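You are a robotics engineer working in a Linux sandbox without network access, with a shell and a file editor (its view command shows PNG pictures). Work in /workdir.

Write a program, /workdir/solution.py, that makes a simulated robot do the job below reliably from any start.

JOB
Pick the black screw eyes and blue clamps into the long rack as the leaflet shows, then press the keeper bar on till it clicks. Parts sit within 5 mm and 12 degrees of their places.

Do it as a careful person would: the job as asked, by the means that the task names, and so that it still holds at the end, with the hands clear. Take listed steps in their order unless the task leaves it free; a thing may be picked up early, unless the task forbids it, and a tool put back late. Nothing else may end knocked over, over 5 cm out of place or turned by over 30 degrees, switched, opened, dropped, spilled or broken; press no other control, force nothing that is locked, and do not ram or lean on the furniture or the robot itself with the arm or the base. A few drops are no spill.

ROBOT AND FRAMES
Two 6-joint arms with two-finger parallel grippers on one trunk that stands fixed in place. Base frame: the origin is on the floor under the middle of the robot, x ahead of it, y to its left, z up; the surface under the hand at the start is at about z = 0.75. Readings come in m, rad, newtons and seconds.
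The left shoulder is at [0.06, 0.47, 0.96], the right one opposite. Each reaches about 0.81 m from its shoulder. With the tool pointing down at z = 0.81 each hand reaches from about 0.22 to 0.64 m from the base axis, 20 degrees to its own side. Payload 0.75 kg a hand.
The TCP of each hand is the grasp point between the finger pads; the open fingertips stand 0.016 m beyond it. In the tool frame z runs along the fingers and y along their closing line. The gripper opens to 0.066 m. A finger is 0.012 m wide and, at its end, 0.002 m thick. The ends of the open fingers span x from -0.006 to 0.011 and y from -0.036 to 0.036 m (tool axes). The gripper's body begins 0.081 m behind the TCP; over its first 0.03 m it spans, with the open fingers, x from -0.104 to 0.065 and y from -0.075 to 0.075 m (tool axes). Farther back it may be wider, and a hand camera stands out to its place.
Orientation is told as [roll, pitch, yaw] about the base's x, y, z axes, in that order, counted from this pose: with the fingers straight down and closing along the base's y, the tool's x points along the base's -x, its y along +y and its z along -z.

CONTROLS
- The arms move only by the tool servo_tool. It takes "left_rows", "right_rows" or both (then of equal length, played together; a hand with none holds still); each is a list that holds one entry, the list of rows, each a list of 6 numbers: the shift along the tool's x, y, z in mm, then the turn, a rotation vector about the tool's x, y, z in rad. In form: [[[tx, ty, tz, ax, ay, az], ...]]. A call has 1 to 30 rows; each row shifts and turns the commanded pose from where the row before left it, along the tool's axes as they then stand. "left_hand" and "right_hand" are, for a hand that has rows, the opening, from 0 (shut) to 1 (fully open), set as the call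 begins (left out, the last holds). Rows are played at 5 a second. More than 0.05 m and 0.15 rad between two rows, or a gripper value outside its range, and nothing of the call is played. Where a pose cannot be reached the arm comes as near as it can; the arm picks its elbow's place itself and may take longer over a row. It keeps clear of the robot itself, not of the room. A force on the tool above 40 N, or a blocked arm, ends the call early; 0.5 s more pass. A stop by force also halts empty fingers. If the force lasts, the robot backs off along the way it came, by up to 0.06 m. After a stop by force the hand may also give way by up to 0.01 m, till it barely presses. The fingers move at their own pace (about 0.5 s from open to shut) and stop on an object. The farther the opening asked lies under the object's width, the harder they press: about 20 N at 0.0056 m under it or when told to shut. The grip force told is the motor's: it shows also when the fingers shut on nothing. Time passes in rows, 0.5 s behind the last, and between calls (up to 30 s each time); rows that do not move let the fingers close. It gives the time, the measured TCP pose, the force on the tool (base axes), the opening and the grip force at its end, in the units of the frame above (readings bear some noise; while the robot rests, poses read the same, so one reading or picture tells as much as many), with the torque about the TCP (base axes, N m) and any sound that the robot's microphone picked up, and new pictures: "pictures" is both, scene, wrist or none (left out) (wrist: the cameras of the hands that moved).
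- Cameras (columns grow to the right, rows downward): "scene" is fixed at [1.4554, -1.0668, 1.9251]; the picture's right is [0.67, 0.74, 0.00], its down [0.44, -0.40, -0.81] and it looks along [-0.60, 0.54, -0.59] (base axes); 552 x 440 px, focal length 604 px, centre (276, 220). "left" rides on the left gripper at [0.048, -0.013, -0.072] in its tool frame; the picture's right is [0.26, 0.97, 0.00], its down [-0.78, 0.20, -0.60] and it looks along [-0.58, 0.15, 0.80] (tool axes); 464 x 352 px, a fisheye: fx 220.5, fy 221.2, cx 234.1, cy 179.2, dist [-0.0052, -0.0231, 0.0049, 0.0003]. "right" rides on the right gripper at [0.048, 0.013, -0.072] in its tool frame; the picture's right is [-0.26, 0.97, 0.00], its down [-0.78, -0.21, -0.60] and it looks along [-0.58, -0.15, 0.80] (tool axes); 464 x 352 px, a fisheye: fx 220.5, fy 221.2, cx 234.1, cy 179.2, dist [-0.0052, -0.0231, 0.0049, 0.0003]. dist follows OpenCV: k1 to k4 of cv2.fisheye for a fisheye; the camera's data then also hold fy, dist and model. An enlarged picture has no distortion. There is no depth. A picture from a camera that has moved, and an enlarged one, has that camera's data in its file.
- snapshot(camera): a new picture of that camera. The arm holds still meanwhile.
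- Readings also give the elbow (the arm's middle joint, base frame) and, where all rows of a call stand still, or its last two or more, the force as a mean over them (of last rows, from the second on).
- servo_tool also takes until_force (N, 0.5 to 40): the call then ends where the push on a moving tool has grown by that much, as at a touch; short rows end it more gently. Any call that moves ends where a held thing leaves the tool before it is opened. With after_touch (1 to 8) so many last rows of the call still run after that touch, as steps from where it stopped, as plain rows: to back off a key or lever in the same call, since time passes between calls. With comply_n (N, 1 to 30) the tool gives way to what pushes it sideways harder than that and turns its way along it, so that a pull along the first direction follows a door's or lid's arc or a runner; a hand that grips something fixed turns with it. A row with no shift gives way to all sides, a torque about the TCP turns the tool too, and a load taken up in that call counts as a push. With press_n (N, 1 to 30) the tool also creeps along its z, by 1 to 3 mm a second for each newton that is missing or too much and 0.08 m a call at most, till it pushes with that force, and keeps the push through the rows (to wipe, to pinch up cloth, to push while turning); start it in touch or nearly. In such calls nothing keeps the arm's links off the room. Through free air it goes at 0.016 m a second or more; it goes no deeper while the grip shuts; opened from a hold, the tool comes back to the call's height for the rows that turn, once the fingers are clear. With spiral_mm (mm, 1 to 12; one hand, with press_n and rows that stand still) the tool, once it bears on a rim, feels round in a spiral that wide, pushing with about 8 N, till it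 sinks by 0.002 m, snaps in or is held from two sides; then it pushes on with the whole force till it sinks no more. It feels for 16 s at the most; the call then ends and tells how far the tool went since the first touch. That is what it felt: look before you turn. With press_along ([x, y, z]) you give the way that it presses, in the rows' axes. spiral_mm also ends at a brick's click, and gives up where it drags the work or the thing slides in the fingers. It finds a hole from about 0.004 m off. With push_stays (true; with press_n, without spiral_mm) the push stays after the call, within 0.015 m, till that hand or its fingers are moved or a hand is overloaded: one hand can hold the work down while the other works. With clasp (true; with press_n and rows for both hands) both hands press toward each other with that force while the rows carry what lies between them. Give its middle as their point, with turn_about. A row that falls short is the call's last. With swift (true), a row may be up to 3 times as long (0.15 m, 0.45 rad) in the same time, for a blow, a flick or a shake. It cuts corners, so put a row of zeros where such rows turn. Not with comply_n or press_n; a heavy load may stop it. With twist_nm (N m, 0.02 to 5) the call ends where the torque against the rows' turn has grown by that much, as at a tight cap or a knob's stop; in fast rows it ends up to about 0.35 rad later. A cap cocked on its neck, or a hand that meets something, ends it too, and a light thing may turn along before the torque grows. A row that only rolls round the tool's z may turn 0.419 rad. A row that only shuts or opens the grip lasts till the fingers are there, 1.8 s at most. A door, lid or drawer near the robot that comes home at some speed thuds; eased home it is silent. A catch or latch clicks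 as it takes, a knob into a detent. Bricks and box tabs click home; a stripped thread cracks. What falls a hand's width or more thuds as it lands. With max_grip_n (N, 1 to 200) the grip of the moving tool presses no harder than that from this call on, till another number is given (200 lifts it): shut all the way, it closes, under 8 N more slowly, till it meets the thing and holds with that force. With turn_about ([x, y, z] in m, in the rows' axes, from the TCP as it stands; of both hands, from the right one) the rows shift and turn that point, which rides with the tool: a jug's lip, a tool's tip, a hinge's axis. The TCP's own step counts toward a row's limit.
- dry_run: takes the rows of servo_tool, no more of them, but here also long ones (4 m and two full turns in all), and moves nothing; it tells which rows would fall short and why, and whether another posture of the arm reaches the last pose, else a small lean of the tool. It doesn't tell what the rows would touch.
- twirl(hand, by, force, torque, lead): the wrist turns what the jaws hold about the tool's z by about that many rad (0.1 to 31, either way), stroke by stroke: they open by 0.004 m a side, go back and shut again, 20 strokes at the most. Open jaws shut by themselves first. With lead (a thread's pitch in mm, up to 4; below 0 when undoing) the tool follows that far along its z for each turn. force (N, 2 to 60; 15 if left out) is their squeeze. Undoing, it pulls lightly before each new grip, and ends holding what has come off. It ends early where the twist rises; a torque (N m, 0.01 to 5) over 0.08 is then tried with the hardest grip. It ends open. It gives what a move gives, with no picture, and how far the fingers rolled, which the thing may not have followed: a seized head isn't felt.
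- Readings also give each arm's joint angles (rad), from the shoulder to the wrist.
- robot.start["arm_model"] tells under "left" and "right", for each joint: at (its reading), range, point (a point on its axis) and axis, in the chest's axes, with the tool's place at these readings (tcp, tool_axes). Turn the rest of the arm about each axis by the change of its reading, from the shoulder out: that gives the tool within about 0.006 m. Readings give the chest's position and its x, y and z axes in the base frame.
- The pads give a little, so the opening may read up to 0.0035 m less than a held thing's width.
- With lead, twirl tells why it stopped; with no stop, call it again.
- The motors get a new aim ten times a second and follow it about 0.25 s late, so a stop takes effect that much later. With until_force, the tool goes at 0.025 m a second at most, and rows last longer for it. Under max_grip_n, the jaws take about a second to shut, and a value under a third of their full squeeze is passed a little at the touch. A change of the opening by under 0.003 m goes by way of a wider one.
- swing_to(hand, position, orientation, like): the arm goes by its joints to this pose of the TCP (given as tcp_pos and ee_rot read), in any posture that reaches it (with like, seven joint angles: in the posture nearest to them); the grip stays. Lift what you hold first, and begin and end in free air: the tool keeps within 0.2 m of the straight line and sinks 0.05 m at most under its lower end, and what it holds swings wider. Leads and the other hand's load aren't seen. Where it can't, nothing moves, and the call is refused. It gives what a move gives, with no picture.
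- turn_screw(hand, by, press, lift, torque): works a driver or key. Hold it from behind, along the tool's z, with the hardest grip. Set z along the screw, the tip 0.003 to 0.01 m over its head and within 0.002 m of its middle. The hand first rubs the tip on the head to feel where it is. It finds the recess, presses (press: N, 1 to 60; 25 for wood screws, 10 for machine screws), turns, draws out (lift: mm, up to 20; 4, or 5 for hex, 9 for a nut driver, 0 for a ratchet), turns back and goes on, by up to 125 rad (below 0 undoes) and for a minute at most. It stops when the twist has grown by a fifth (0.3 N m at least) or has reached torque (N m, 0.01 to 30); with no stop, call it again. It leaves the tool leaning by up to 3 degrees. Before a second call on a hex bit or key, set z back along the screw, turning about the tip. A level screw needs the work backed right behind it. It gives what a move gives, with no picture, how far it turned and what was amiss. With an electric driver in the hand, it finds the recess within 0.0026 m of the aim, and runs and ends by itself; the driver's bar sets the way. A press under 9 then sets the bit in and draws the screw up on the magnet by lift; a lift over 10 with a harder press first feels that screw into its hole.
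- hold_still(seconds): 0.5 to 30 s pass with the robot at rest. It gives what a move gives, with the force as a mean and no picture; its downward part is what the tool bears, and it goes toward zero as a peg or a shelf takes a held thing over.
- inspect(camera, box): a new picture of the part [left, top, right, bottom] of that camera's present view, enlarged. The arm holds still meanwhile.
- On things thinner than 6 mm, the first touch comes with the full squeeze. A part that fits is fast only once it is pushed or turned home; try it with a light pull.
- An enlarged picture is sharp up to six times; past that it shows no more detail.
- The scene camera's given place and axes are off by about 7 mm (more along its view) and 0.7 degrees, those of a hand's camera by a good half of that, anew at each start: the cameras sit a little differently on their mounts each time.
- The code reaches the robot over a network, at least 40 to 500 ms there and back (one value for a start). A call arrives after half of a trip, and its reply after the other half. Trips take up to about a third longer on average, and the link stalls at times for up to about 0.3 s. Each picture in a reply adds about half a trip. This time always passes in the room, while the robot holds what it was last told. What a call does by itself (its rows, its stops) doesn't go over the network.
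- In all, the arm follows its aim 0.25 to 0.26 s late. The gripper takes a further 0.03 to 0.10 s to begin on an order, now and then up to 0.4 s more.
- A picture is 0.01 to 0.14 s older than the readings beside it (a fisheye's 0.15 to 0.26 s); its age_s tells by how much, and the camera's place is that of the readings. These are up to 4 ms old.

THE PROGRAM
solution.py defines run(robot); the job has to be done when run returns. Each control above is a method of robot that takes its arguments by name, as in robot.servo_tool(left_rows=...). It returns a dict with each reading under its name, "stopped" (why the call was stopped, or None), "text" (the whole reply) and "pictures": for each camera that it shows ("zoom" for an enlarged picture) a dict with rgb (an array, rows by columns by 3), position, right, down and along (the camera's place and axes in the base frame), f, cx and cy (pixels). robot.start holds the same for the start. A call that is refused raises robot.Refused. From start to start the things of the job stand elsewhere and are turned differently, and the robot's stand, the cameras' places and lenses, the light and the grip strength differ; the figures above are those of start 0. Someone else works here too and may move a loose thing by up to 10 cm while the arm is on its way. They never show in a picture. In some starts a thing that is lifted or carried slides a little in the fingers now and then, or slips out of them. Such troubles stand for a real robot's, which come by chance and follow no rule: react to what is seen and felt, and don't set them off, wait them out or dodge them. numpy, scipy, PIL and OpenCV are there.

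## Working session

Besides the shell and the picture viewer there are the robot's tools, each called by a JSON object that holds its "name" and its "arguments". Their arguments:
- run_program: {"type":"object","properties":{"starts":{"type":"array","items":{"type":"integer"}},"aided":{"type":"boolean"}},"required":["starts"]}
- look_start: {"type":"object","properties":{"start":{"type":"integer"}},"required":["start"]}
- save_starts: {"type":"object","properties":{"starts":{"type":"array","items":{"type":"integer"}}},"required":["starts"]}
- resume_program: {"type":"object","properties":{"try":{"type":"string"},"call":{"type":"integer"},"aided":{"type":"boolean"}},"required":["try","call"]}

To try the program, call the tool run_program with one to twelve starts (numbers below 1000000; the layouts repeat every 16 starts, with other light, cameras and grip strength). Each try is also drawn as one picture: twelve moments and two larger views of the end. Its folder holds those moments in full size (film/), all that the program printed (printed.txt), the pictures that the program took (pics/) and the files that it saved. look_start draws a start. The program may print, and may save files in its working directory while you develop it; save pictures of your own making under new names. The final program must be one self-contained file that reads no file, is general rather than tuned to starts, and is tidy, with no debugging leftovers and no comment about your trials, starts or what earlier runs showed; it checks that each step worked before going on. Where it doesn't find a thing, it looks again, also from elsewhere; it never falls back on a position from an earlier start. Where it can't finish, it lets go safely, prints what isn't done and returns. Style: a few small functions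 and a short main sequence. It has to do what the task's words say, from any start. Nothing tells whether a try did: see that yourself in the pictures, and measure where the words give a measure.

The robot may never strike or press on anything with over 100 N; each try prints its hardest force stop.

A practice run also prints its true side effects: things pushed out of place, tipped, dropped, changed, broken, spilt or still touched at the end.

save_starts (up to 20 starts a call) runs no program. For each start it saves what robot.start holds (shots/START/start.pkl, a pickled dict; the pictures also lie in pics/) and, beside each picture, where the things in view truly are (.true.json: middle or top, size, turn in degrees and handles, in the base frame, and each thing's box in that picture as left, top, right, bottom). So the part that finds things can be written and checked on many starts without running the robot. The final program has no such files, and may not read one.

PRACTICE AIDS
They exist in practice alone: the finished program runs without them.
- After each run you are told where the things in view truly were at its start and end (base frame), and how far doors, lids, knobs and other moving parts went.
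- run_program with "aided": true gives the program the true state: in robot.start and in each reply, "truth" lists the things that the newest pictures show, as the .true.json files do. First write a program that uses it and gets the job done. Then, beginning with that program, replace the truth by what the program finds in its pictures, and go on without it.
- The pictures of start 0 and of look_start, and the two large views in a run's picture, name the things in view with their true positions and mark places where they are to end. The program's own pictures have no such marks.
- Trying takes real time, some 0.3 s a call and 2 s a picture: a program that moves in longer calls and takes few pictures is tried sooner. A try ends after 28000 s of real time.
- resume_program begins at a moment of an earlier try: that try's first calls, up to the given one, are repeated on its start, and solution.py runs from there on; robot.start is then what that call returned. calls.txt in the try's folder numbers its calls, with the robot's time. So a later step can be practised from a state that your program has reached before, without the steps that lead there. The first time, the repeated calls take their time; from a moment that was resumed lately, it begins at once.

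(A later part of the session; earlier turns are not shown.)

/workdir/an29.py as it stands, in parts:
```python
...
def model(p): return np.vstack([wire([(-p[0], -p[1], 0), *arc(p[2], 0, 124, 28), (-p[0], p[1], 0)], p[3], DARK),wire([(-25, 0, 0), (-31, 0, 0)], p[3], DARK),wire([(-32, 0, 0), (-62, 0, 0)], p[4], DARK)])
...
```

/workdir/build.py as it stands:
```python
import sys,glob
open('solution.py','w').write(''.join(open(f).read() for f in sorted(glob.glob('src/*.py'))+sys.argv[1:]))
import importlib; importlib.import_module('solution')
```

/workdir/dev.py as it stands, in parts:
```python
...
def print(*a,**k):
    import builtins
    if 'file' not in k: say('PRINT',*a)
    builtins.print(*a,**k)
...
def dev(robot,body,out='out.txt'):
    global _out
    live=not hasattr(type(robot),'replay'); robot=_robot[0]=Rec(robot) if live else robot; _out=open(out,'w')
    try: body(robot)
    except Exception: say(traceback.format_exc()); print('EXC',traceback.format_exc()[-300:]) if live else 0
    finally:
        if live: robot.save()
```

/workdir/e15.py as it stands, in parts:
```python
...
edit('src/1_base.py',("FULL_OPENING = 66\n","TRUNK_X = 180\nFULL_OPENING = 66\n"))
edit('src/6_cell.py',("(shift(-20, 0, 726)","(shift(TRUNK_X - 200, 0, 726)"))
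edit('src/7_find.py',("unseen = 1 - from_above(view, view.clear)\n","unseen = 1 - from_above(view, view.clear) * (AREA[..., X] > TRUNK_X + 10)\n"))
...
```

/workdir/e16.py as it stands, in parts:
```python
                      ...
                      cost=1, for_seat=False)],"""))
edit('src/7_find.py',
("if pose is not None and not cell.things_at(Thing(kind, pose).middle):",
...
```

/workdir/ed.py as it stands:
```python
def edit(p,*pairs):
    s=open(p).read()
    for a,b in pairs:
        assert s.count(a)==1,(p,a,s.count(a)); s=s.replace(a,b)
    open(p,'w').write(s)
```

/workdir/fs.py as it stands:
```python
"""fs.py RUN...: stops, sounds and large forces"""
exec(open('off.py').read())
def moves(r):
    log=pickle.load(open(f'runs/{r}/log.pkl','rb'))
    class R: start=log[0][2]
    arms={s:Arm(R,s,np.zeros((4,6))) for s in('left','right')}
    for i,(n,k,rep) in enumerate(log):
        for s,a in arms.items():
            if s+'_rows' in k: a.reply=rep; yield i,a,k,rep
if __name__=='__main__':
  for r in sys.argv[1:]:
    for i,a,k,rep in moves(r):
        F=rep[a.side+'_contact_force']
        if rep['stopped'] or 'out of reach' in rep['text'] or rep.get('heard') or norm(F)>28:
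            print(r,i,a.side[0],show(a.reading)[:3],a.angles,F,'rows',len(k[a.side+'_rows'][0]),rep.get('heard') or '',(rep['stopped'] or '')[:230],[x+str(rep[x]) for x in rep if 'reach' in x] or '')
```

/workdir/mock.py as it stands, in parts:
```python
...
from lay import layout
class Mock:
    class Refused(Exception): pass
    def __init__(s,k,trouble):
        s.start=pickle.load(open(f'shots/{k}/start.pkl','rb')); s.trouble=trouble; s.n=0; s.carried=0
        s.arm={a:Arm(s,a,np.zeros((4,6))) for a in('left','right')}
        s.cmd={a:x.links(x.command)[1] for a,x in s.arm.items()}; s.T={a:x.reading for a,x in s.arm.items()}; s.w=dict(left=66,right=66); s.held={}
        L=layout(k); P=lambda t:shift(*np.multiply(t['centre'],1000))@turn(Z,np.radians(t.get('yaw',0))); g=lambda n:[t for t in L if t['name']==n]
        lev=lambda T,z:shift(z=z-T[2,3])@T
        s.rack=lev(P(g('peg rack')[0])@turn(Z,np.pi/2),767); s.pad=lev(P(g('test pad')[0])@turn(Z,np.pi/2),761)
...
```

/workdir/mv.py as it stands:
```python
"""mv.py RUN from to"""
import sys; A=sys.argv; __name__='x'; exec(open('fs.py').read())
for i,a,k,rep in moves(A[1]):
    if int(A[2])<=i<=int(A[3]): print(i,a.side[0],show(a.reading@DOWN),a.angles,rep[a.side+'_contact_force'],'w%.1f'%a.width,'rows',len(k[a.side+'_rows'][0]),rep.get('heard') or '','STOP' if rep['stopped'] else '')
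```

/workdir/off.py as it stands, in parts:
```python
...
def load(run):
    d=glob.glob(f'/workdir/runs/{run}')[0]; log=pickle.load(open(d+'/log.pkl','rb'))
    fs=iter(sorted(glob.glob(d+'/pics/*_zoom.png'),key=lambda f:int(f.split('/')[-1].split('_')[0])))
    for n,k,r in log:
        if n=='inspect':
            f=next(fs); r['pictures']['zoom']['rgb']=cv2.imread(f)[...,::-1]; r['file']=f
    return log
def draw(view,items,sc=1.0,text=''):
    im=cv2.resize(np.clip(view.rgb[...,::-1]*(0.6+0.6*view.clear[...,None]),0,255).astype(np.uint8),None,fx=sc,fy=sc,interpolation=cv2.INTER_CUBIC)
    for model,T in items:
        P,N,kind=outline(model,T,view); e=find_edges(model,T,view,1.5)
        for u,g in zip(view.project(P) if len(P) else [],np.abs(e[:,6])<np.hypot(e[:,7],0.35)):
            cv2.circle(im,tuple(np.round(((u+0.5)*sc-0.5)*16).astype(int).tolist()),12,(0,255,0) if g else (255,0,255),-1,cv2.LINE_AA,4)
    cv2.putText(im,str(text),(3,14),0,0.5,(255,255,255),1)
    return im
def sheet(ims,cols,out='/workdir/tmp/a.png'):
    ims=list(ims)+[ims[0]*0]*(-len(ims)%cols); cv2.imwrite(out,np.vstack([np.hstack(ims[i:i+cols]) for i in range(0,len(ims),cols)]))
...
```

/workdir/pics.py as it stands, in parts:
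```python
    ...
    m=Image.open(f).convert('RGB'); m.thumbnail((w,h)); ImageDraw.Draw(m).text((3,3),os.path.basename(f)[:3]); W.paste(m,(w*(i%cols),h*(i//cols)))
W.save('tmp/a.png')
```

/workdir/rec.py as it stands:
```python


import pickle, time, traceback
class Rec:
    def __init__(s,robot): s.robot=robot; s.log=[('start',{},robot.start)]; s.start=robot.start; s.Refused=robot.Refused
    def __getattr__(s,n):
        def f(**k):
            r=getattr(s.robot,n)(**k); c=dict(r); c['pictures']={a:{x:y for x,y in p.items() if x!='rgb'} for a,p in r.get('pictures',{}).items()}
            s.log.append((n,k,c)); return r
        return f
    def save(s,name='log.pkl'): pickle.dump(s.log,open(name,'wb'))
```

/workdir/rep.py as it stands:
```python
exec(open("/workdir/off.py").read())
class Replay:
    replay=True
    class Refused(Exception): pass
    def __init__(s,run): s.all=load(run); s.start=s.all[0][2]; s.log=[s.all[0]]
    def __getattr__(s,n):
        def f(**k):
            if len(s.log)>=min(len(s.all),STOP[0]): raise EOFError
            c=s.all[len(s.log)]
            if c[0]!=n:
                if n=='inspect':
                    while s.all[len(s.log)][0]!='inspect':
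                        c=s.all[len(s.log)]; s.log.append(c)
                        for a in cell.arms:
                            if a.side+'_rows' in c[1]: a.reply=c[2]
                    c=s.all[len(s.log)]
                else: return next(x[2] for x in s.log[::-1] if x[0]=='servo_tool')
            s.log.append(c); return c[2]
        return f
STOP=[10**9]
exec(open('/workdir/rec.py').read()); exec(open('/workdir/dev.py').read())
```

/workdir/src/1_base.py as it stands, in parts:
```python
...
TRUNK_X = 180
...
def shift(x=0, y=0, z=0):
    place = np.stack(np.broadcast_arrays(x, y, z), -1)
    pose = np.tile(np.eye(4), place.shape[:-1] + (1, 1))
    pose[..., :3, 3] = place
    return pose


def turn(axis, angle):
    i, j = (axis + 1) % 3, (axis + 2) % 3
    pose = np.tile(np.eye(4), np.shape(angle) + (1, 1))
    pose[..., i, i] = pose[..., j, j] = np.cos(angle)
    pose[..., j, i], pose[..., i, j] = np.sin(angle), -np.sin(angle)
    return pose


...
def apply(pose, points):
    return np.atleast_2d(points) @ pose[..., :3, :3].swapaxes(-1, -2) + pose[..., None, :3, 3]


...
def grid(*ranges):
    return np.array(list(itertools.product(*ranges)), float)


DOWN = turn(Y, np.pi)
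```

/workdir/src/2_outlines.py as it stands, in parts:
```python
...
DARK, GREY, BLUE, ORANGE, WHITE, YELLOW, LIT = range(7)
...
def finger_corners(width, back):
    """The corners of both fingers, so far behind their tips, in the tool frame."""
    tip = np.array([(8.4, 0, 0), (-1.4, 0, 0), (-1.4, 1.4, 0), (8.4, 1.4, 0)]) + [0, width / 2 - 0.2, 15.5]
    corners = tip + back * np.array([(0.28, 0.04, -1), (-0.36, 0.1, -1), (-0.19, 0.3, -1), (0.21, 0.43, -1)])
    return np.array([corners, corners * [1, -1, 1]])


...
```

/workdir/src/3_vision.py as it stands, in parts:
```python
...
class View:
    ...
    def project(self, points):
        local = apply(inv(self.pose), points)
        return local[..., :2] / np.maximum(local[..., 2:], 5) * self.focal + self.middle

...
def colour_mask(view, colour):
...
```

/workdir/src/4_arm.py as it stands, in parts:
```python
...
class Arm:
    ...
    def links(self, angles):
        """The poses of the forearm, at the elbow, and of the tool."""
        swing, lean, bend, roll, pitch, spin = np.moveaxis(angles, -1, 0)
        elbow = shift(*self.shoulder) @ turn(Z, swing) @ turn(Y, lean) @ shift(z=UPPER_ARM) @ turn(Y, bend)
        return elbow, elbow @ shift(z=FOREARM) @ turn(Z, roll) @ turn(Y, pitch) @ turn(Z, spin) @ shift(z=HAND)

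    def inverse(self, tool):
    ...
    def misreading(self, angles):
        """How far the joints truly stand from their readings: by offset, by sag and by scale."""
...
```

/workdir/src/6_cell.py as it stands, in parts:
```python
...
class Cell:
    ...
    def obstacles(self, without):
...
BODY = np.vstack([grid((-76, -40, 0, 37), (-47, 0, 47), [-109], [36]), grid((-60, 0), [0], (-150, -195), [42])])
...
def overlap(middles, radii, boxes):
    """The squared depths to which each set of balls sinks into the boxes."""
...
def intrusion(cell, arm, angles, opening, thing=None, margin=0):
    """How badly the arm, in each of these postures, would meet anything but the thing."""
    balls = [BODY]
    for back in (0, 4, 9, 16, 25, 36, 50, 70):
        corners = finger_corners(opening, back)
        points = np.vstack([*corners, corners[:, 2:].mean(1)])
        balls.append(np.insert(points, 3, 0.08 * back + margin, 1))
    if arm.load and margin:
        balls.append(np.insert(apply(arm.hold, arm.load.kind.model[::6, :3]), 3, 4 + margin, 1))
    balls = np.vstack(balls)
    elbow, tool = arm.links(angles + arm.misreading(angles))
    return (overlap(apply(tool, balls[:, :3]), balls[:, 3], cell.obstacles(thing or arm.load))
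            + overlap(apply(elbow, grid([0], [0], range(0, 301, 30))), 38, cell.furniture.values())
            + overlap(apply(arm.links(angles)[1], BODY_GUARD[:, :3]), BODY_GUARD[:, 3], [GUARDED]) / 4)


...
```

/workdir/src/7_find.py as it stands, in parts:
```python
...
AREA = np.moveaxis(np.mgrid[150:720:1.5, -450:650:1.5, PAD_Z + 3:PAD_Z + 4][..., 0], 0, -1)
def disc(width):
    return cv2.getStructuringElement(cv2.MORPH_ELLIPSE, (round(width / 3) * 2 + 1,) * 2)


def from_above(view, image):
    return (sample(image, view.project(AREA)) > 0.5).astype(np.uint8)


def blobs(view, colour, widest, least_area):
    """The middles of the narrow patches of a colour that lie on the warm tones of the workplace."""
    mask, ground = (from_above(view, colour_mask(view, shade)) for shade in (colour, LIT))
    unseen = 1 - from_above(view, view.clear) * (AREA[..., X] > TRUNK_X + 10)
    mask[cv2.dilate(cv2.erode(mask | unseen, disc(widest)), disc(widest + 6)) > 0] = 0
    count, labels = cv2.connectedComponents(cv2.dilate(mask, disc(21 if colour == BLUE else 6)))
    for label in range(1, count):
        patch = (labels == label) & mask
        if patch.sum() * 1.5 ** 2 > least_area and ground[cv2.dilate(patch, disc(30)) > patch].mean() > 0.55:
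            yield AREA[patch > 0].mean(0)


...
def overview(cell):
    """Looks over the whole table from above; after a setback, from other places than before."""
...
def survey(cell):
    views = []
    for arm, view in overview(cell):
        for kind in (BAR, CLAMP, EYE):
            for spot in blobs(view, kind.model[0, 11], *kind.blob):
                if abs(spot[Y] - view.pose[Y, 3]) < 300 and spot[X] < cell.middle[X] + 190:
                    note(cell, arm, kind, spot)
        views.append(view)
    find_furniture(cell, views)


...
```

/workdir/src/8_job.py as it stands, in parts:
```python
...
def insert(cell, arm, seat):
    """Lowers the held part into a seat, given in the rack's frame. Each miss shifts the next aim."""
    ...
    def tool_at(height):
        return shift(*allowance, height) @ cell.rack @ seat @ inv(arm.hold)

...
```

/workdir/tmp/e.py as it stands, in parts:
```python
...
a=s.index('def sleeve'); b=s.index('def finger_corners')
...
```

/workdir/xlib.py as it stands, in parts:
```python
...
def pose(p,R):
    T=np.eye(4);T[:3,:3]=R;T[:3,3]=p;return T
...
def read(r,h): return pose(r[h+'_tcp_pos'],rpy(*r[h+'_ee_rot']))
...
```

```bash
cd /workdir && python mv.py 033_start168 139 149 | cut -c1-200; python mv.py 033_start168 180 198 | grep ' r ' | cut -c1-200; python - <<'E'
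exec(open('off.py').read())
log=load('033_start168')
print([(i,k['camera']) for i,(n,k,r) in enumerate(log) if n=='inspect' and (135<i<160 or 436<i<444 or 178<i<200)])
print(log[144][2]['text'][:900])
E
```

```text
139 l [482.1 275.7 873.6 -10.2  -4.1 -15.1] [-0.32  0.62  1.45 -0.3   0.98  0.02] [10.9, -4.4, -2.5] w44.7 rows 4  
141 l [ 254.4  614.9 1129.7  -14.8   -5.    -1.3] [ 0.71 -0.19  1.53 -0.09  1.77  0.95] [6.0, 2.8, 4.7] w44.7 rows 21  
142 r [ 246.1 -371.7 1120.6   17.3   -2.3    1.1] [ 0.47 -0.3   1.64  0.01  1.76  0.17] [-2.6, -2.3, -6.7] w44.4 rows 2  
143 r [ 449.5  -91.5 1025.5    8.6  -11.8   -1.2] [ 0.82  0.79  0.64 -0.14  1.57  0.67] [-14.5, -6.9, 19.9] w44.2 rows 15  
144 r [ 451.2  -51.5 1015.9   12.9  -17.2    2. ] [ 0.87  0.82  0.63 -0.15  1.43  0.64] [9.2, 10.5, 8.2] w46.0 rows 7  STOP
145 l [ 255.5  615.9 1127.2  -14.6   -4.5   -2. ] [ 0.71 -0.17  1.53 -0.09  1.77  0.95] [-4.9, -3.0, -6.7] w44.7 rows 2  
146 r [ 451.7  -55.1 1014.5   12.4  -16.8    1.8] [ 0.87  0.81  0.64 -0.15  1.44  0.65] [5.8, 7.8, 2.6] w43.0 rows 2  
147 r [ 243.9 -372.4 1126.2   15.7   -2.5    1. ] [ 0.48 -0.3   1.63  0.01  1.77  0.21] [4.0, 3.2, 5.2] w43.0 rows 16  
148 l [ 398.3  155.1 1088.9  -14.2   -0.9  -15.2] [-0.65  0.48  0.92 -0.24  1.62 -0.42] [-9.2, 8.0, -5.5] w0.0 rows 24  
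181 r [ 465.5  -85.5 1054.8    6.1  -17.9    3.7] [ 0.81  0.75  0.61 -0.15  1.5   0.68] [-0.7, 0.0, -4.9] w44.5 rows 9  
182 r [ 499.3 -176.4 1048.8  -18.2   14.4   24.8] [0.41 0.71 0.75 0.48 1.55 0.81] [11.2, 4.8, 1.2] w44.5 rows 8  
183 r [ 513.5 -138.9  830.4  -15.3   17.1   20.4] [0.47 1.05 0.86 0.49 1.23 0.63] [-0.8, -0.3, 2.8] w44.5 rows 9  
185 r [ 516.6 -162.5  878.2  -15.    17.3   21. ] [0.43 0.96 0.88 0.49 1.32 0.62] [14.8, 7.9, -3.0] w12.5 rows 4  
186 r [ 462.7 -229.  1231.8  113.2   24.   -31.8] [ 0.76  0.41  0.66 -0.53  1.62 -1.49] [-0.2, -1.2, -5.9] w12.5 rows 25  
187 r [461.6 -66.6 811.4 143.6  28.5   0.3] [ 0.96  1.16  0.74 -0.52  1.3  -1.39] [0.1, -1.3, 3.4] w12.5 rows 18  
188 r [479.3 -74.6 794.5 143.5  28.9  -0.3] [ 0.92  1.19  0.73 -0.53  1.26 -1.4 ] [-5.2, -6.7, 3.6] w12.5 rows 6  
189 r [477.1 -71.8 796.  143.5  29.1  -0.5] [ 0.93  1.19  0.73 -0.54  1.26 -1.4 ] [0.4, -1.7, -0.7] w12.5 rows 3  
191 r [481.4 -77.1 786.4 143.9  29.1  -0.7] [ 0.92  1.2   0.75 -0.54  1.22 -1.4 ] [1.1, 2.2, 2.5] w12.5 rows 5  
192 r [476.9 -75.4 785.8 144.5  29.2   0.1] [ 0.93  1.2   0.75 -0.54  1.23 -1.4 ] [-5.7, -7.9, 1.7] w12.5 rows 3  
193 r [479.6 -76.3 785.7 144.4  29.2  -0.2] [ 0.92  1.2   0.75 -0.54  1.23 -1.4 ] [3.1, 4.0, -1.8] w12.5 rows 3  
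194 r [477.5 -74.9 786.  144.6  29.2   0. ] [ 0.93  1.2   0.75 -0.54  1.23 -1.4 ] [1.5, 1.1, -1.5] w12.5 rows 3  
195 r [481.4 -73.4 781.6 144.8  29.5  -0.7] [ 0.93  1.21  0.74 -0.55  1.21 -1.4 ] [-11.9, -10.7, 10.6] w13.4 rows 6  
196 r [482.1 -73.6 775.6 144.8  29.   -1. ] [ 0.92  1.22  0.75 -0.55  1.2  -1.4 ] [1.3, 4.1, 5.1] w12.4 rows 3  
197 r [480.9 -76.1 775.5 144.9  29.   -0.2] [ 0.92  1.22  0.75 -0.55  1.21 -1.4 ] [-2.9, 2.0, 9.9] w0.0 rows 4  
198 r [487.  -79.8 829.2 144.2  29.1  -0.6] [ 0.91  1.13  0.73 -0.53  1.29 -1.46] [9.3, 11.6, -4.2] w0.0 rows 14  
[(138, 'left'), (140, 'left'), (149, 'left'), (150, 'left'), (152, 'left'), (153, 'left'), (154, 'left'), (155, 'left'), (157, 'left'), (158, 'left'), (159, 'left'), (180, 'right'), (184, 'right'), (190, 'right'), (438, 'left'), (440, 'left'), (442, 'left')]
time: 234.6
left_tcp_pos: [0.2538, 0.6147, 1.1294]
left_ee_rot: [-0.026, -0.086, -0.256]
left_contact_force: [0.6, 1.1, 2.0]
left_wrist_torque: [-0.08, 0.03, -0.02]
left_gripper_width: 0.0447
left_grasp_force: 0.2
left_joint angles: [-0.71, -0.382, 0.0, 1.724, 0.086, 1.772, -0.951]
left_elbow: [0.0156, 0.4353, 1.2627]
right_tcp_pos: [0.4512, -0.0515, 1.0159]
right_ee_rot: [0.035, -0.3, 0.225]
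right_contact_force: [9.2, 10.5, 8.2]
right_wrist_torque: [-0.03, 0.0, 0.08]
right_gripper_width: 0.046
right_grasp_force: 0.0
right_joint angles: [0.871, 0.621, 0.0, 0.826, -0.152, 1.435, 0.642]
right_elbow: [0.2054, -0.2986, 1.167]
right joints allow a turn about the tool's z of: [2.269, -3.665]
chest position: [0.0001, 0.0001, 0.9599]
chest axes: [[1.0, 0.0, 0.0001], [0.0, 1.0, 0.0], [-0.0001, 0.0, 1.0]]
head pan, tilt: [0.464, 1.075]
stops so far: 1, the hardest at 46 N
stopped in row 4 (right h
```

View /workdir/runs/033_start168/film.png

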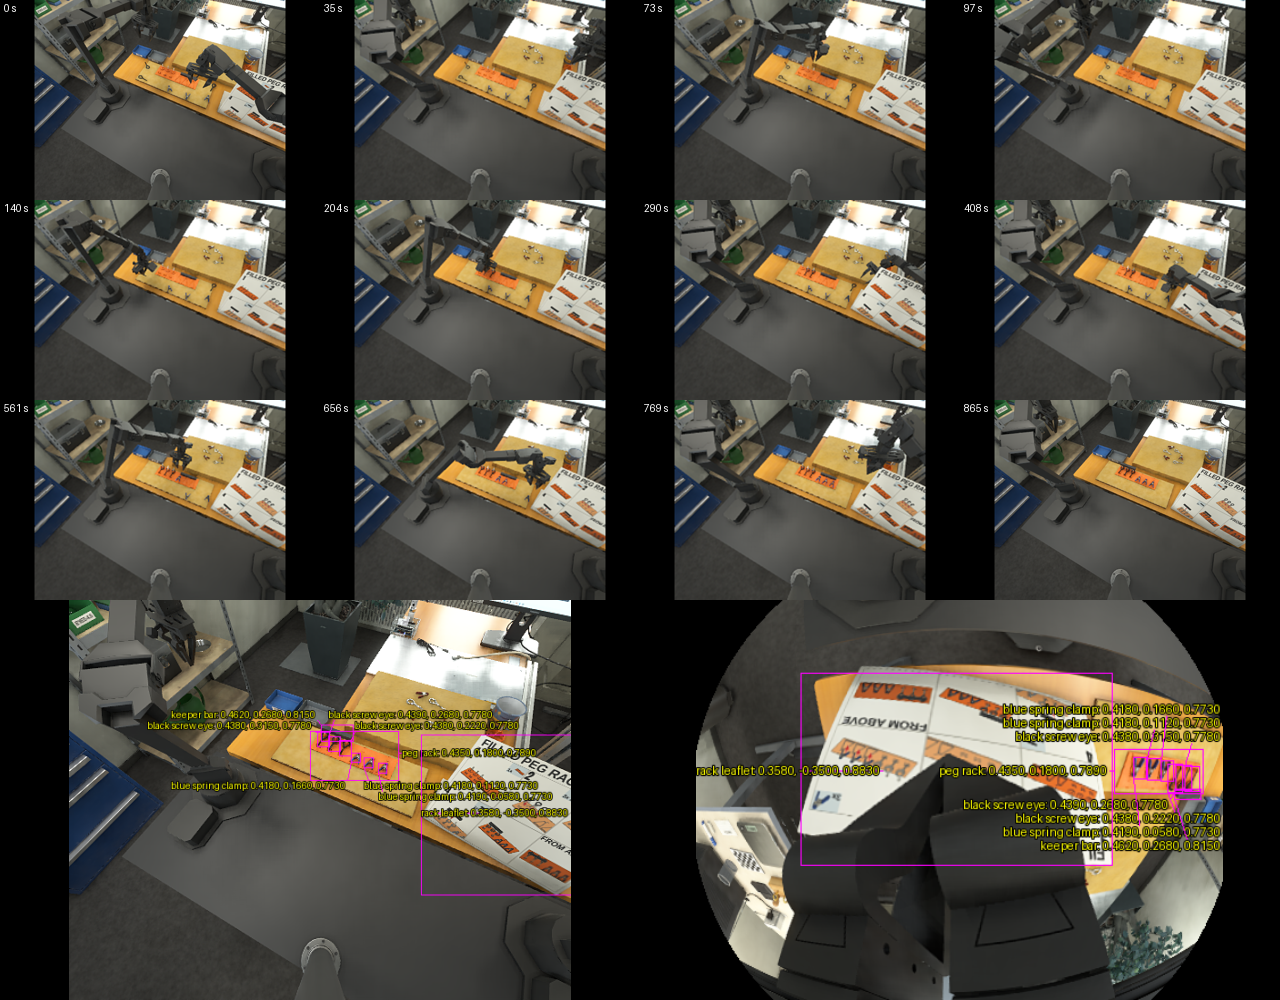

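```bash
cd /workdir && ls runs/033_start168/film; python - <<'E'
import glob,cv2,numpy as np
fs=sorted(glob.glob('runs/033_start168/film/*'))
ims=[]
for i in (3,4,5,6,8,11):
    m=cv2.imread(fs[i]); h,w=m.shape[:2]; m=cv2.resize(m[int(h*.25):int(h*.8),int(w*.5):],(480,422),interpolation=cv2.INTER_CUBIC); cv2.putText(m,fs[i].split('/')[-1],(3,16),0,.6,(255,255,255),2); ims.append(m)
cv2.imwrite('tmp/a.png',np.vstack([np.hstack(ims[:3]),np.hstack(ims[3:])]))
E
```

```text
00_0s.png
01_35s.png
02_73s.png
03_97s.png
04_140s.png
05_204s.png
06_290s.png
07_408s.png
08_561s.png
09_656s.png
10_769s.png
11_865s.png
```

View /workdir/tmp/a.png

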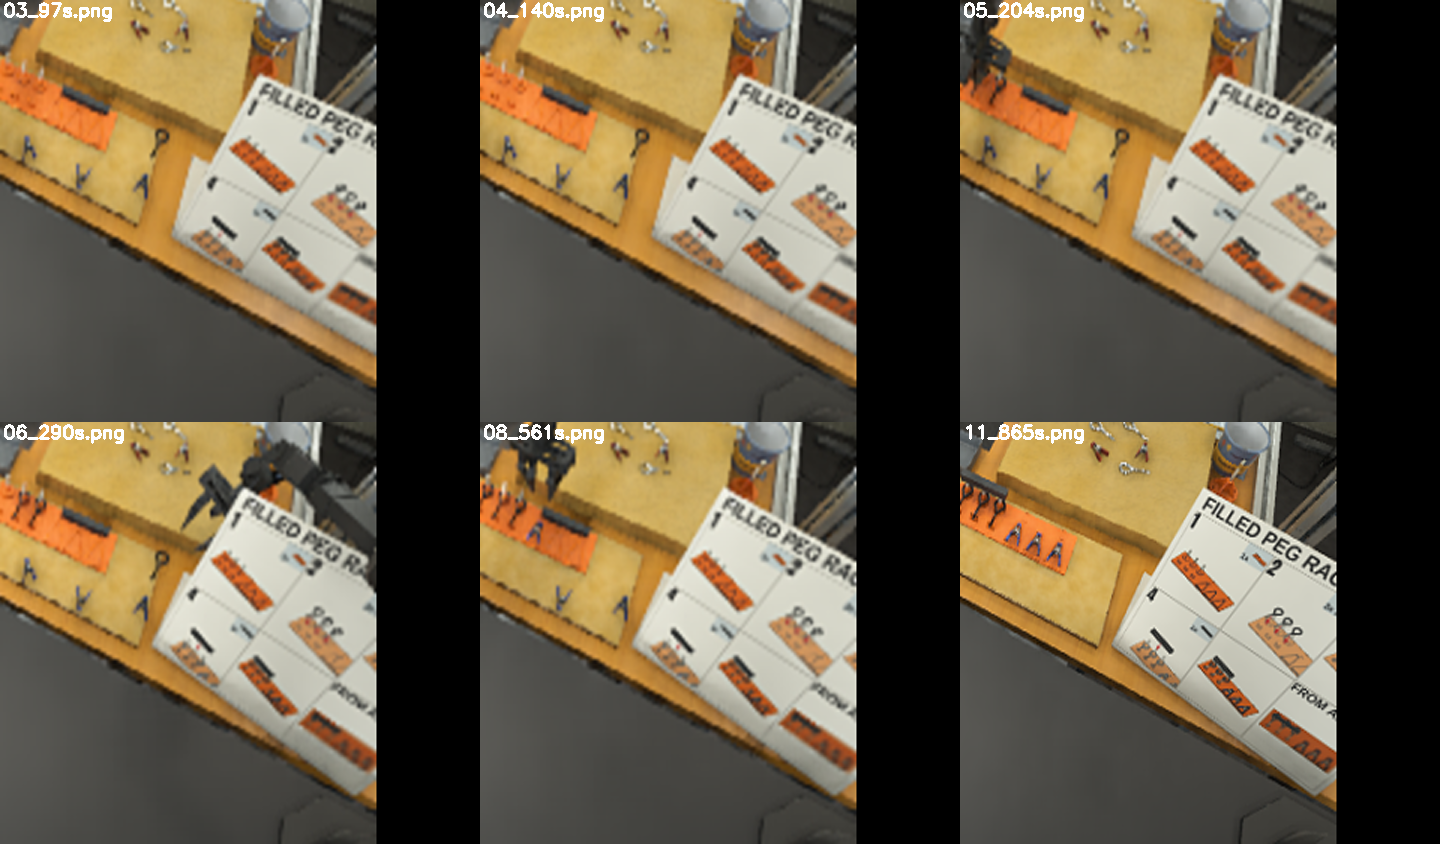

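```bash
cd /workdir && cat > an62.py <<'E'
exec(open('rep.py').read())
STOP[0]=145
_mv=Arm.move; REC=[]
def move(self,goal,*a,**k):
    REC.append((len(_robot[0].log),self,self.angles,goal,self.command)); return _mv(self,goal,*a,**k)
Arm.move=move
R=Replay('033_start168'); dev(R,_run,'tmp/o.txt')
L=cell.furniture['leaflet'][0]@shift(z=25)
print('top corners',apply(L,[(148,210,0),(148,-210,0)]))
for n,arm,a,g,c in REC[-3:]:
    print(n,arm.side,a,g,c)
    for q in np.linspace(a,g,7):
        T=arm.tool_at(q); print('  ',apply(T,[(3.5,22,15.5),(3.5,-22,15.5)]).round().ravel(),intrusion(cell,arm,q[None],45,margin=8).round())
    print('reached',apply(arm.tool_at(R.all[n][2] and arm.inverse(shift(*np.multiply(R.all[n][2]['right_tcp_pos'],1000))@turn(Z,R.all[n][2]['right_ee_rot'][2])@turn(Y,R.all[n][2]['right_ee_rot'][1])@turn(X,R.all[n][2]['right_ee_rot'][0])@DOWN)),[(3.5,22,15.5),(3.5,-22,15.5)]).round().ravel())
E
OMP_NUM_THREADS=1 python an62.py; cat > solution.py <<'E'
def run(robot):
    r=robot.snapshot(camera="scene")
    for t in r["truth"]:
        if 'leaflet' in t['name']: print(t)
    robot.snapshot(camera="right")
E
```

```text
Setback: the right arm was stopped: stopped in row 4 (right hand): the force on the tool passed its limit at 46 N (the readings are from after the stop); the commanded pose is now the measured one.
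top corners [[ 425.62 -175.32 1013.35]
 [ 411.52 -595.08 1013.35]]
143 right [ 0.47 -0.3   1.64  0.01  1.76  0.17] [ 0.78  0.82  0.67 -0.15  1.57  0.66] [ 0.48 -0.3   1.63  0.01  1.75  0.17]
   [ 236. -352. 1107.  248. -395. 1106.] [0.]
   [ 286. -317. 1110.  296. -360. 1111.] [0.]
   [ 332. -277. 1103.  341. -320. 1105.] [0.]
   [ 374. -233. 1086.  382. -276. 1088.] [0.]
   [ 410. -186. 1059.  416. -230. 1062.] [0.]
   [ 439. -138. 1023.  443. -182. 1026.] [0.]
   [ 459.  -92.  979.  462. -136.  982.] [0.]
reached [ 443.  -70. 1008.  448. -113. 1009.]
144 right [ 0.82  0.79  0.64 -0.14  1.57  0.67] [ 0.87  1.06  0.69 -0.15  1.24  0.62] [ 0.79  0.84  0.65 -0.15  1.56  0.67]
   [ 443.  -70. 1008.  448. -113. 1009.] [0.]
   [ 448.  -58.  981.  454. -102.  983.] [0.]
   [451. -47. 954. 458. -91. 956.] [0.]
   [453. -38. 926. 461. -81. 928.] [0.]
   [455. -29. 898. 464. -72. 900.] [0.]
   [455. -21. 870. 465. -64. 872.] [0.]
   [453. -14. 841. 464. -57. 844.] [0.]
reached [444. -29. 999. 453. -72. 998.]
145 left [ 0.71 -0.19  1.53 -0.09  1.77  0.95] [ 0.71 -0.19  1.53 -0.09  1.77  0.95] [ 0.71 -0.2   1.53 -0.09  1.76  0.95]
   [ 250.  642. 1111.  239.  599. 1111.] [0.]
   [ 250.  642. 1111.  239.  599. 1111.] [0.]
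   [ 250.  642. 1111.  239.  599. 1111.] [0.]
   [ 250.  642. 1111.  239.  599. 1111.] [0.]
   [ 250.  642. 1111.  239.  599. 1111.] [0.]
   [ 250.  642. 1111.  239.  599. 1111.] [0.]
   [ 250.  642. 1111.  239.  599. 1111.] [0.]
reached [406.  31. 974. 416. -12. 972.]
```

{"name": "resume_program", "arguments": {"try": "033_start168", "call": 143, "aided": true}}

```text
start 168: the program ran to its end; ended at 234 s after 2 calls; force stops 0; side effects: pick leaflet is still touched; picture: runs/034_start168/film.png
truly, at the start (base frame, m): peg rack middle [0.438, 0.18, 0.789], turned -90.0 degrees; black screw eye middle [0.441, 0.449, 0.764], turned 52.0 degrees; black screw eye middle [0.309, 0.409, 0.764], turned -98.0 degrees; black screw eye middle [0.464, -0.095, 0.764], turned 170.0 degrees; blue spring clamp middle [0.31, 0.039, 0.767], turned -176.0 degrees; blue spring clamp middle [0.307, 0.193, 0.767], turned 34.0 degrees; blue spring clamp middle [0.358, -0.077, 0.767], turned -1.0 degrees; keeper bar middle [0.475, 0.1, 0.775], turned -90.0 degrees; clamp lever middle [0.308, 0.054, 0.767], turned to -0.0 degrees (shut 0.0, open 27.0); clamp lever middle [0.358, -0.093, 0.767], turned to -0.0 degrees (shut 0.0, open 27.0); clamp lever middle [0.316, 0.18, 0.767], turned to -0.0 degrees (shut 0.0, open 27.0); test pad middle [0.39, 0.18, 0.755], turned -90.0 degrees; clamp tray middle [0.562, 0.41, 0.766], turned -90.0 degrees; eye tray middle [0.562, 0.565, 0.766], turned -90.0 degrees; rack leaflet middle [0.381, -0.387, 0.883], turned -92.0 degrees; spring clamp middle [0.697, 0.041, 0.796], turned 60.0 degrees
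truly, at the end (base frame, m): peg rack middle [0.438, 0.18, 0.789], turned -90.0 degrees; black screw eye middle [0.441, 0.268, 0.778], turned 179.0 degrees; black screw eye middle [0.44, 0.221, 0.778], turned 179.0 degrees; black screw eye middle [0.464, -0.095, 0.764], turned 170.0 degrees; blue spring clamp middle [0.31, 0.039, 0.767], turned -176.0 degrees; blue spring clamp middle [0.307, 0.193, 0.767], turned 34.0 degrees; blue spring clamp middle [0.358, -0.077, 0.767], turned -1.0 degrees; keeper bar middle [0.475, 0.1, 0.775], turned -90.0 degrees; clamp lever middle [0.358, -0.093, 0.767], turned to -0.0 degrees (shut 0.0, open 27.0); rack leaflet middle [0.369, -0.341, 0.928], turned -97.0 degrees; clamp lever middle [0.308, 0.054, 0.767], turned to -0.0 degrees (shut 0.0, open 27.0); screw eye middle [0.696, -0.066, 0.793], turned -74.0 degrees; spring clamp middle [0.697, 0.041, 0.796], turned 60.0 degrees; clamp lever middle [0.712, 0.033, 0.796], turned to -0.0 degrees (shut 0.0, open 27.0); clamp lever middle [0.759, -0.082, 0.796], turned to -0.0 degrees (shut 0.0, open 27.0); spring clamp middle [0.758, -0.066, 0.796], turned 1.0 degrees
truly, parts that move: clamp lever turns from 0 (shut) to 27 (open) degrees: -0 at the start, -0 to -0 on the way, -0 at the end; clamp lever turns from 0 (shut) to 27 (open) degrees: -0 at the start, -0 to -0 on the way, -0 at the end; clamp lever turns from 0 (shut) to 27 (open) degrees: -0 at the start, -0 to -0 on the way, -0 at the end; clamp lever turns from 0 (shut) to 27 (open) degrees: -0 at the start, -0 to -0 on the way, -0 at the end; clamp lever turns from 0 (shut) to 27 (open) degrees: -0 at the start, -0 to -0 on the way, -0 at the end; clamp lever turns from 0 (shut) to 27 (open) degrees: -0 at the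 start, -0 to -0 on the way, -0 at the end; clamp lever turns from 0 (shut) to 27 (open) degrees: -0 at the start, -0 to -0 on the way, -0 at the end
{'name': 'rack leaflet', 'centre': [0.37, -0.341, 0.928], 'size': [0.42, 0.193, 0.265], 'yaw': -97.0, 'tilt': 14, 'foot_top_z': [0.75, 1.106]}
```

```bash
cd /workdir && python build.py; python - <<'E'
import glob,cv2,numpy as np
s=cv2.imread(sorted(glob.glob('runs/034_start168/pics/*scene.png'))[-1]); r=cv2.imread(sorted(glob.glob('runs/034_start168/pics/*right.png'))[-1])
cv2.imwrite('tmp/a.png',np.hstack([cv2.resize(s[40:304,288:],(528,528),interpolation=cv2.INTER_CUBIC),cv2.resize(r,None,fx=1.5,fy=1.5)]))
E
```

```text
(no output)
```

View /workdir/tmp/a.png

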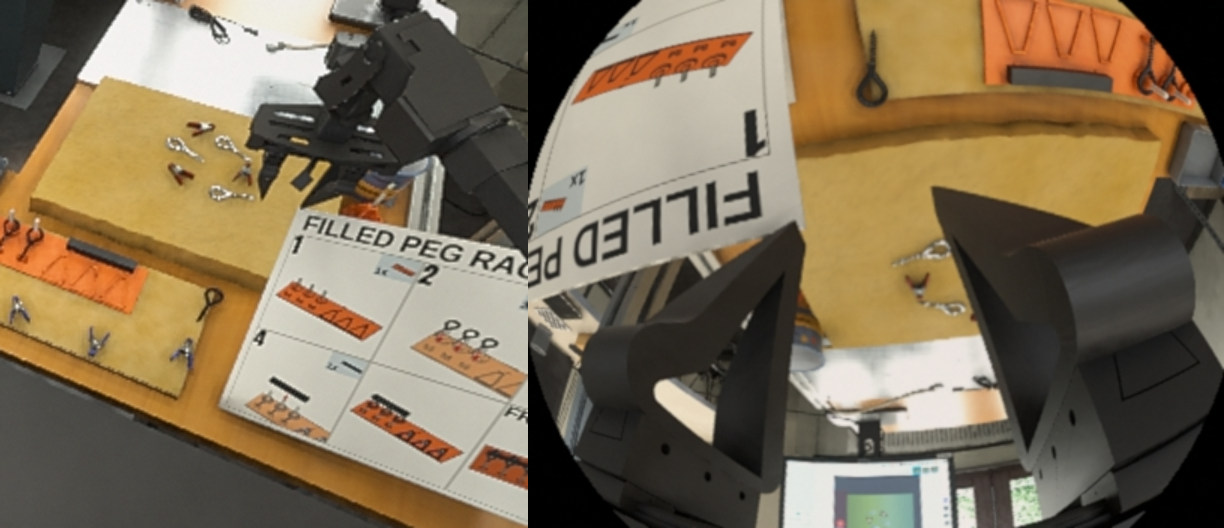

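```bash
cd /workdir && cat > an63.py <<'E'
exec(open('rep.py').read())
STOP[0]=540
_b=blobs; ims=[]; P=np.array([300,-174,756.])
def blobs(view,colour,*a):
    r=list(_b(view,colour,*a)); n=len(_robot[0].log)-1
    if colour==BLUE and n>263:
        u=view.project(P)[0]
        if (u>0).all() and (u<view.rgb.shape[1::-1]).all():
            mask, ground = (from_above(view, colour_mask(view, shade)) for shade in (colour, LIT))
            patch=mask*(norm(AREA[...,:2]-P[:2],axis=-1)<40).astype(np.uint8)
            unseen = 1 - from_above(view, view.clear) * (AREA[..., X] > TRUNK_X + 10)
            cut=cv2.dilate(cv2.erode(mask | unseen, disc(36)), disc(42)) > 0
            g=ground[cv2.dilate(patch, disc(30)) > patch].mean() if patch.any() else 0
            sys.stderr.write(f'{n} area {patch.sum()*2.25:.0f} left {(patch*~cut).sum()*2.25:.0f} ground {g:.2f} dy {P[1]-view.pose[1,3]:.0f} hit {[x.round() for x in r if norm((x-P)[:2])<40]}\n')
            if len(ims)<8:
                m=draw(view,[],0.8,n); cv2.circle(m,(u*.8).astype(int).tolist(),22,(0,255,0),1); ims.append(m)
    return r
dev(Replay('033_start162'),_run,'tmp/o.txt'); sheet(ims,4)
E
OMP_NUM_THREADS=1 python an63.py 2>&1 | grep -v Setback; sed -n '/^\[20[0-9]\]/,/^\[237\]/p' runs/033_start168/out.txt | grep identify | grep ' ok ' | cut -c1-140
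```

```text
277 area 328 left 328 ground 0.54 dy -218 hit []
285 area 252 left 252 ground 0.50 dy 52 hit []
289 area 288 left 288 ground 0.46 dy 60 hit []
312 area 194 left 130 ground 0.35 dy -334 hit []
322 area 261 left 261 ground 0.49 dy 81 hit []
326 area 286 left 286 ground 0.47 dy 35 hit []
369 area 389 left 389 ground 0.48 dy -265 hit []
379 area 234 left 234 ground 0.50 dy 49 hit []
383 area 286 left 286 ground 0.48 dy 69 hit []
426 area 425 left 425 ground 0.46 dy -265 hit []
434 area 272 left 272 ground 0.50 dy 100 hit []
437 area 97 left 70 ground 0.58 dy 90 hit [array([ 314., -187.,  764.])]
477 area 171 left 160 ground 0.49 dy -272 hit []
479 area 358 left 358 ground 0.51 dy -230 hit []
487 area 270 left 270 ground 0.47 dy 49 hit []
492 area 256 left 225 ground 0.48 dy 113 hit []
535 area 290 left 290 ground 0.57 dy -226 hit [array([ 291., -167.,  764.])]
[212]  identify bar [476.3  99.7 764. ] ok <469.4 101.7 773.3|90.2 0.0 0.0> plain n181/181 s0.96/0.96 
[213]  identify clamp [301.9 185.1 764. ] ok <306.7 188.3 763.4|33.9 0.0 0.0> plain n90/89 s1.00/0.99 
[214]  identify clamp [308.4  48.2 764. ] ok <304.7 47.3 762.1|-175.5 0.0 0.0> plain n52/53 s0.91/0.90 
[215]  identify clamp [347.4 -85.8 764. ] ok <352.9 -84.4 766.1|-1.2 -0.0 0.0> plain n89/89 s0.91/0.91 
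[216]  identify eye [445.2 -95.9 764. ] ok <484.7 -111.6 754.3|-18.3 9.6 26.6> FREE n32/81 s0.26/0.72 
[219]  identify bar [476.3  79.7 764. ] ok <469.7 102.1 772.2|89.9 0.0 -0.0> plain n148/148 s0.96/0.96 
[223]  identify bar [474.8 126.5 764. ] ok <469.1 101.3 772.8|89.9 0.1 0.0> plain n192/195 s0.97/0.98 
[232]  identify bar [476.4 150.  764. ] ok <470.2 123.0 771.6|-90.1 0.0 0.0> plain n104/104 s0.58/0.58 
[244]   identify eye [ 471.  -107.1  756.7] ok <481.7 -107.6 757.9|-20.0 7.8 29.1> FREE n152/201 s0.61/0.82 
[268]   identify eye [310.3 -59.1 772.1] ok <301.5 -70.1 763.1|-147.6 -0.0 -0.0> plain n208/213 s0.83/0.85 
[274]   identify eye [313.8 -62.3 763.1] ok <301.2 -70.3 763.2|-147.6 -0.0 -0.0> plain n208/206 s0.83/0.82 
[284]   identify eye [313.6 -62.5 763.2] ok <301.1 -69.7 766.9|-148.0 -0.0 -0.0> plain n209/209 s0.84/0.84 
[308]   identify eye [444.5 315.5 780.2] ok <459.6 315.7 777.4|-2.3 0.0 0.0> plain n177/191 s0.71/0.76 
[312]   identify clamp [304.9 187.1 763.4] ok <307.3 187.6 767.4|33.6 0.0 0.0> plain n142/137 s0.99/0.99 
[337]   identify clamp [411.6 158.8 773.1] ok <415.6 159.5 772.1|-0.8 0.0 0.0> plain n130/144 s0.86/0.88 
[341]   identify clamp [306.8  47.5 762.1] ok <304.4 50.4 766.8|-175.9 -0.0 -0.0> plain n99/117 s0.88/0.90 
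[369]   identify clamp [411.4 104.7 775.6] ok <414.3 105.6 772.7|-0.7 0.0 -0.0> plain n133/134 s0.90/0.89 
[376]   identify clamp [350.8 -84.3 766.1] ok <352.5 -84.2 764.7|-1.3 0.0 -0.0> plain n105/133 s0.94/0.89 
[388]   identify clamp [350.4 -84.1 764.7] ok <350.1 -82.6 767.2|-1.7 0.0 -0.0> plain n125/124 s0.94/0.94 
[414]   identify clamp [411.9  50.9 775.8] ok <415.1 51.7 772.9|-0.3 0.0 -0.0> plain n142/155 s0.98/0.96 
[418]  identify eye [444.  223.7 777.7] ok <458.5 223.5 777.7|-0.1 0.0 -0.0> plain n176/183 s0.70/0.73 
[422]  identify eye [445.2 269.4 777.5] ok <459.8 269.1 777.2|-1.7 0.0 -0.0> plain n178/189 s0.71/0.76 
[426]  identify clamp [413.5 159.7 772.1] ok <415.1 159.0 772.3|-0.7 0.0 -0.0> plain n133/146 s0.87/0.89 
[430]  identify clamp [412.7 105.5 772.7] ok <414.9 106.0 772.4|-0.8 0.0 -0.0> plain n132/146 s0.88/0.88 
[434]  identify clamp [412.9  51.6 772.9] ok <415.3 52.1 772.7|-0.2 0.0 0.0> plain n122/139 s0.96/0.99 
[438]  identify eye [444.3 317.1 777.4] ok <459.0 316.4 777.0|-2.2 0.1 0.0> plain n181/191 s0.72/0.76 
[450]  identify bar [472.8  99.2 764. ] ok <468.0 102.4 773.0|90.0 0.0 0.0> plain n148/150 s0.99/0.99 
[453]  identify bar [477.  77. 764.] ok <471.9 101.3 769.6|-89.9 -0.0 0.0> plain n143/143 s0.97/0.97 
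[472]  identify eye [444.4 223.4 777.7] ok <459.0 223.1 777.6|-0.0 0.0 -0.0> plain n179/190 s0.71/0.76 
[476]  identify eye [445.5 269.3 777.2] ok <460.1 268.9 777.7|-1.8 0.0 -0.0> plain n178/186 s0.71/0.74 
[480]  identify clamp [413.5 159.  772.3] ok <415.7 159.7 772.4|-0.7 0.0 -0.0> plain n126/142 s0.85/0.86 
[484]  identify clamp [413.1 105.8 772.4] ok <415.4 105.9 772.5|-0.8 0.0 -0.0> plain n131/138 s0.89/0.88 
[488]  identify clamp [413.7  52.2 772.7] ok <415.5 51.7 772.9|-0.2 0.0 -0.0> plain n126/140 s0.99/0.97 
[492]  identify eye [444.9 316.8 777.1] ok <459.4 316.2 777.5|-2.2 0.0 0.0> plain n179/188 s0.72/0.76 
[496]   identify bar [468.  102.4 774.6] ok <469.2 102.5 774.0|89.8 0.0 0.0> plain n285/285 s0.98/0.98 
```

View /workdir/tmp/a.png

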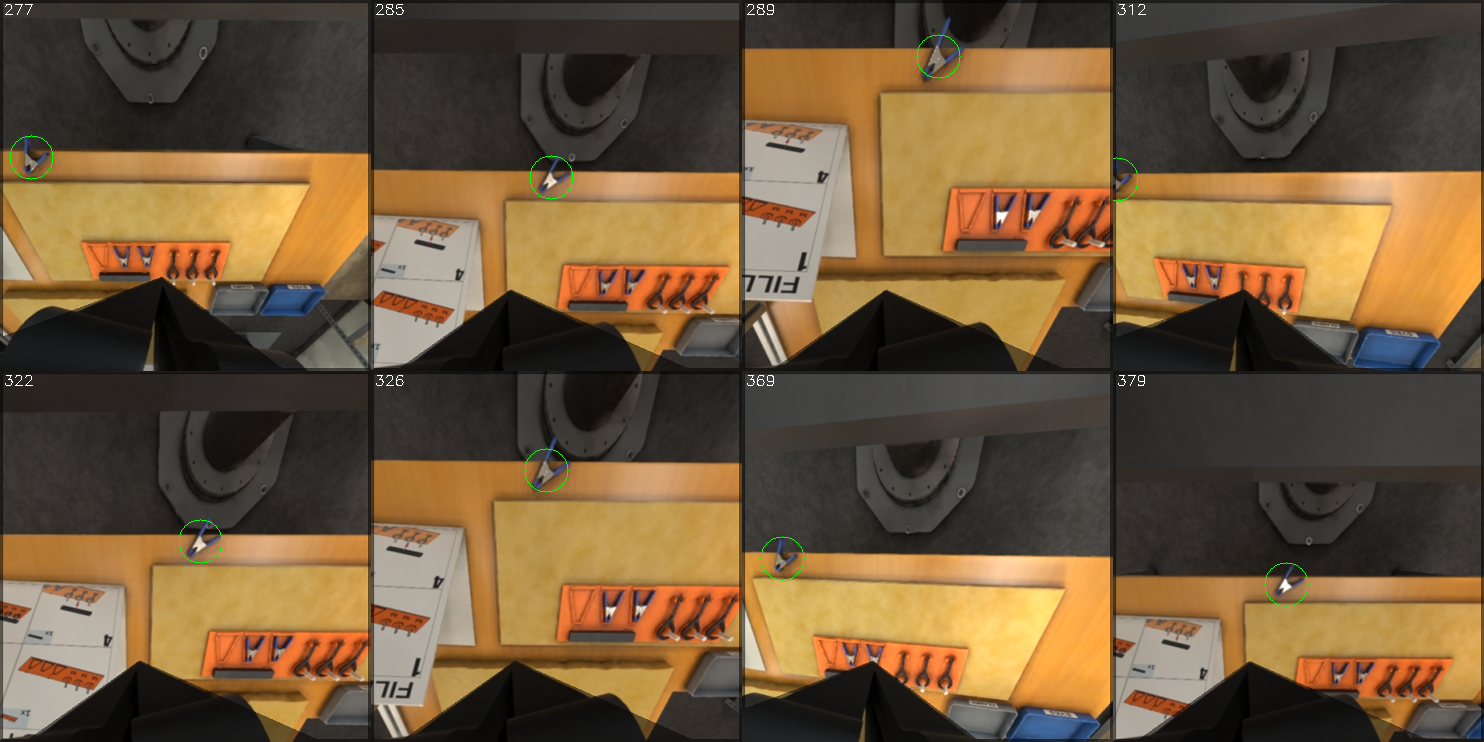

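```bash
cd /workdir && python - <<'E'
from ed import edit
edit('src/6_cell.py',
('''    """How badly the arm, in each of these postures, would meet anything but the thing."""''',
 '''    """How badly the arm, in each of these postures, would meet anything but the thing.
    The leaflet, which tips easily, gets a wider berth."""'''),
("""    return (overlap(apply(tool, balls[:, :3]), balls[:, 3], cell.obstacles(thing or arm.load))
            + overlap(apply(elbow, grid([0], [0], range(0, 301, 30))), 38, cell.furniture.values())
""","""    hand, radii = apply(tool, balls[:, :3]), balls[:, 3]
    return (overlap(hand, radii, cell.obstacles(thing or arm.load))
            + overlap(hand, radii + 10 + 3 * margin, [cell.furniture["leaflet"]]) / 16
            + overlap(apply(elbow, grid([0], [0], range(0, 301, 30))), 38 + margin, cell.furniture.values())
"""))
edit('src/7_find.py',
("def blobs(view, colour, widest, least_area):","def blobs(view, colour, widest, least_area, least_ground):"),
("""        if patch.sum() * 1.5 ** 2 > least_area and ground[cv2.dilate(patch, disc(30)) > patch].mean() > 0.55:""",
 """        if patch.sum() * 1.5 ** 2 > least_area and ground[cv2.dilate(patch, disc(30)) > patch].mean() > least_ground:"""),
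("""    views = []
    for arm, view in overview(cell):""","""    views = []
    least_ground = 0.35 if cell.setbacks > 1 else 0.55  # a lost part may stick out over the table's edge
    for arm, view in overview(cell):"""),
("blobs(view, kind.model[0, 11], *kind.blob)","blobs(view, kind.model[0, 11], *kind.blob, least_ground)"))
E
cat > an64.py <<'E'
"""clearance of planned moves from the leaflet, in the mock"""
import sys; A=sys.argv; src=open('mock.py').read(); i=src.index('class Mock')
exec(src[:i])
_mv=Arm.move; REC=[]
def gap(arm,q):
    pts=np.vstack([np.vstack(finger_corners(arm.width,b)) for b in(0,20,50,70)]); balls=np.vstack([BODY,np.insert(pts,3,0,1)])
    e,t=arm.links(q+arm.misreading(q)); P,S=cell.furniture['leaflet']
    d=lambda p,r:(norm(np.maximum(abs(apply(inv(P),p.reshape(-1,3)).reshape(p.shape))-np.divide(S,2),0),axis=-1)-r).min(-1)
    return d(apply(t,balls[:,:3]),balls[:,3]),d(apply(e,grid([0],[0],range(0,301,10))),38)
def move(self,goal,*a,**k):
    if 'cell' in globals() and 'pad' in cell.furniture:
        h,f=gap(self,np.linspace(self.angles,goal,60)); REC.append((h.min(),h[-1],f.min()))
    return _mv(self,goal,*a,**k)
Arm.move=move
exec(src[i:])
R=np.array(REC); print('path',np.sort(R[:,0])[:6].round(),'ends',np.sort(R[:,1])[:4].round(),'forearm',np.sort(R[:,2])[:4].round())
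E
export OMP_NUM_THREADS=1; for k in 8 0 2 12; do SRC=/workdir/bak/src_033 python an64.py $k | tail -2 | tr '\n' ' ' > tmp/o1.txt & python an64.py $k | tail -3 | tr '\n' ' ' > tmp/o2.txt; wait; echo old $(cat tmp/o1.txt); echo new $(cat tmp/o2.txt); done
```

```text
old 8 calls 328 cpu 48 path [-10. -4. -1. -0. 0. 0.] ends [-1. -0. 0. 0.] forearm [11. 11. 11. 13.]
new The rack is filled and the keeper bar is on. 8 calls 346 cpu 51 path [12. 12. 12. 20. 20. 20.] ends [12. 12. 20. 22.] forearm [11. 11. 11. 17.]
old 0 calls 291 cpu 46 path [10. 14. 14. 15. 19. 20.] ends [14. 20. 21. 22.] forearm [29. 31. 33. 33.]
new The rack is filled and the keeper bar is on. 0 calls 307 cpu 49 path [14. 14. 21. 23. 23. 24.] ends [14. 21. 23. 23.] forearm [30. 31. 31. 33.]
old 2 calls 406 cpu 59 path [3. 3. 3. 5. 6. 6.] ends [3. 5. 6. 6.] forearm [20. 20. 23. 25.]
new The rack is filled and the keeper bar is on. 2 calls 435 cpu 64 path [11. 11. 11. 12. 12. 12.] ends [11. 11. 11. 12.] forearm [20. 20. 23. 24.]
old 12 calls 366 cpu 53 path [10. 10. 13. 14. 14. 14.] ends [10. 14. 15. 16.] forearm [62. 62. 76. 76.]
new The rack is filled and the keeper bar is on. 12 calls 385 cpu 58 path [16. 16. 16. 16. 16. 18.] ends [16. 16. 16. 18.] forearm [71. 71. 71. 72.]
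```

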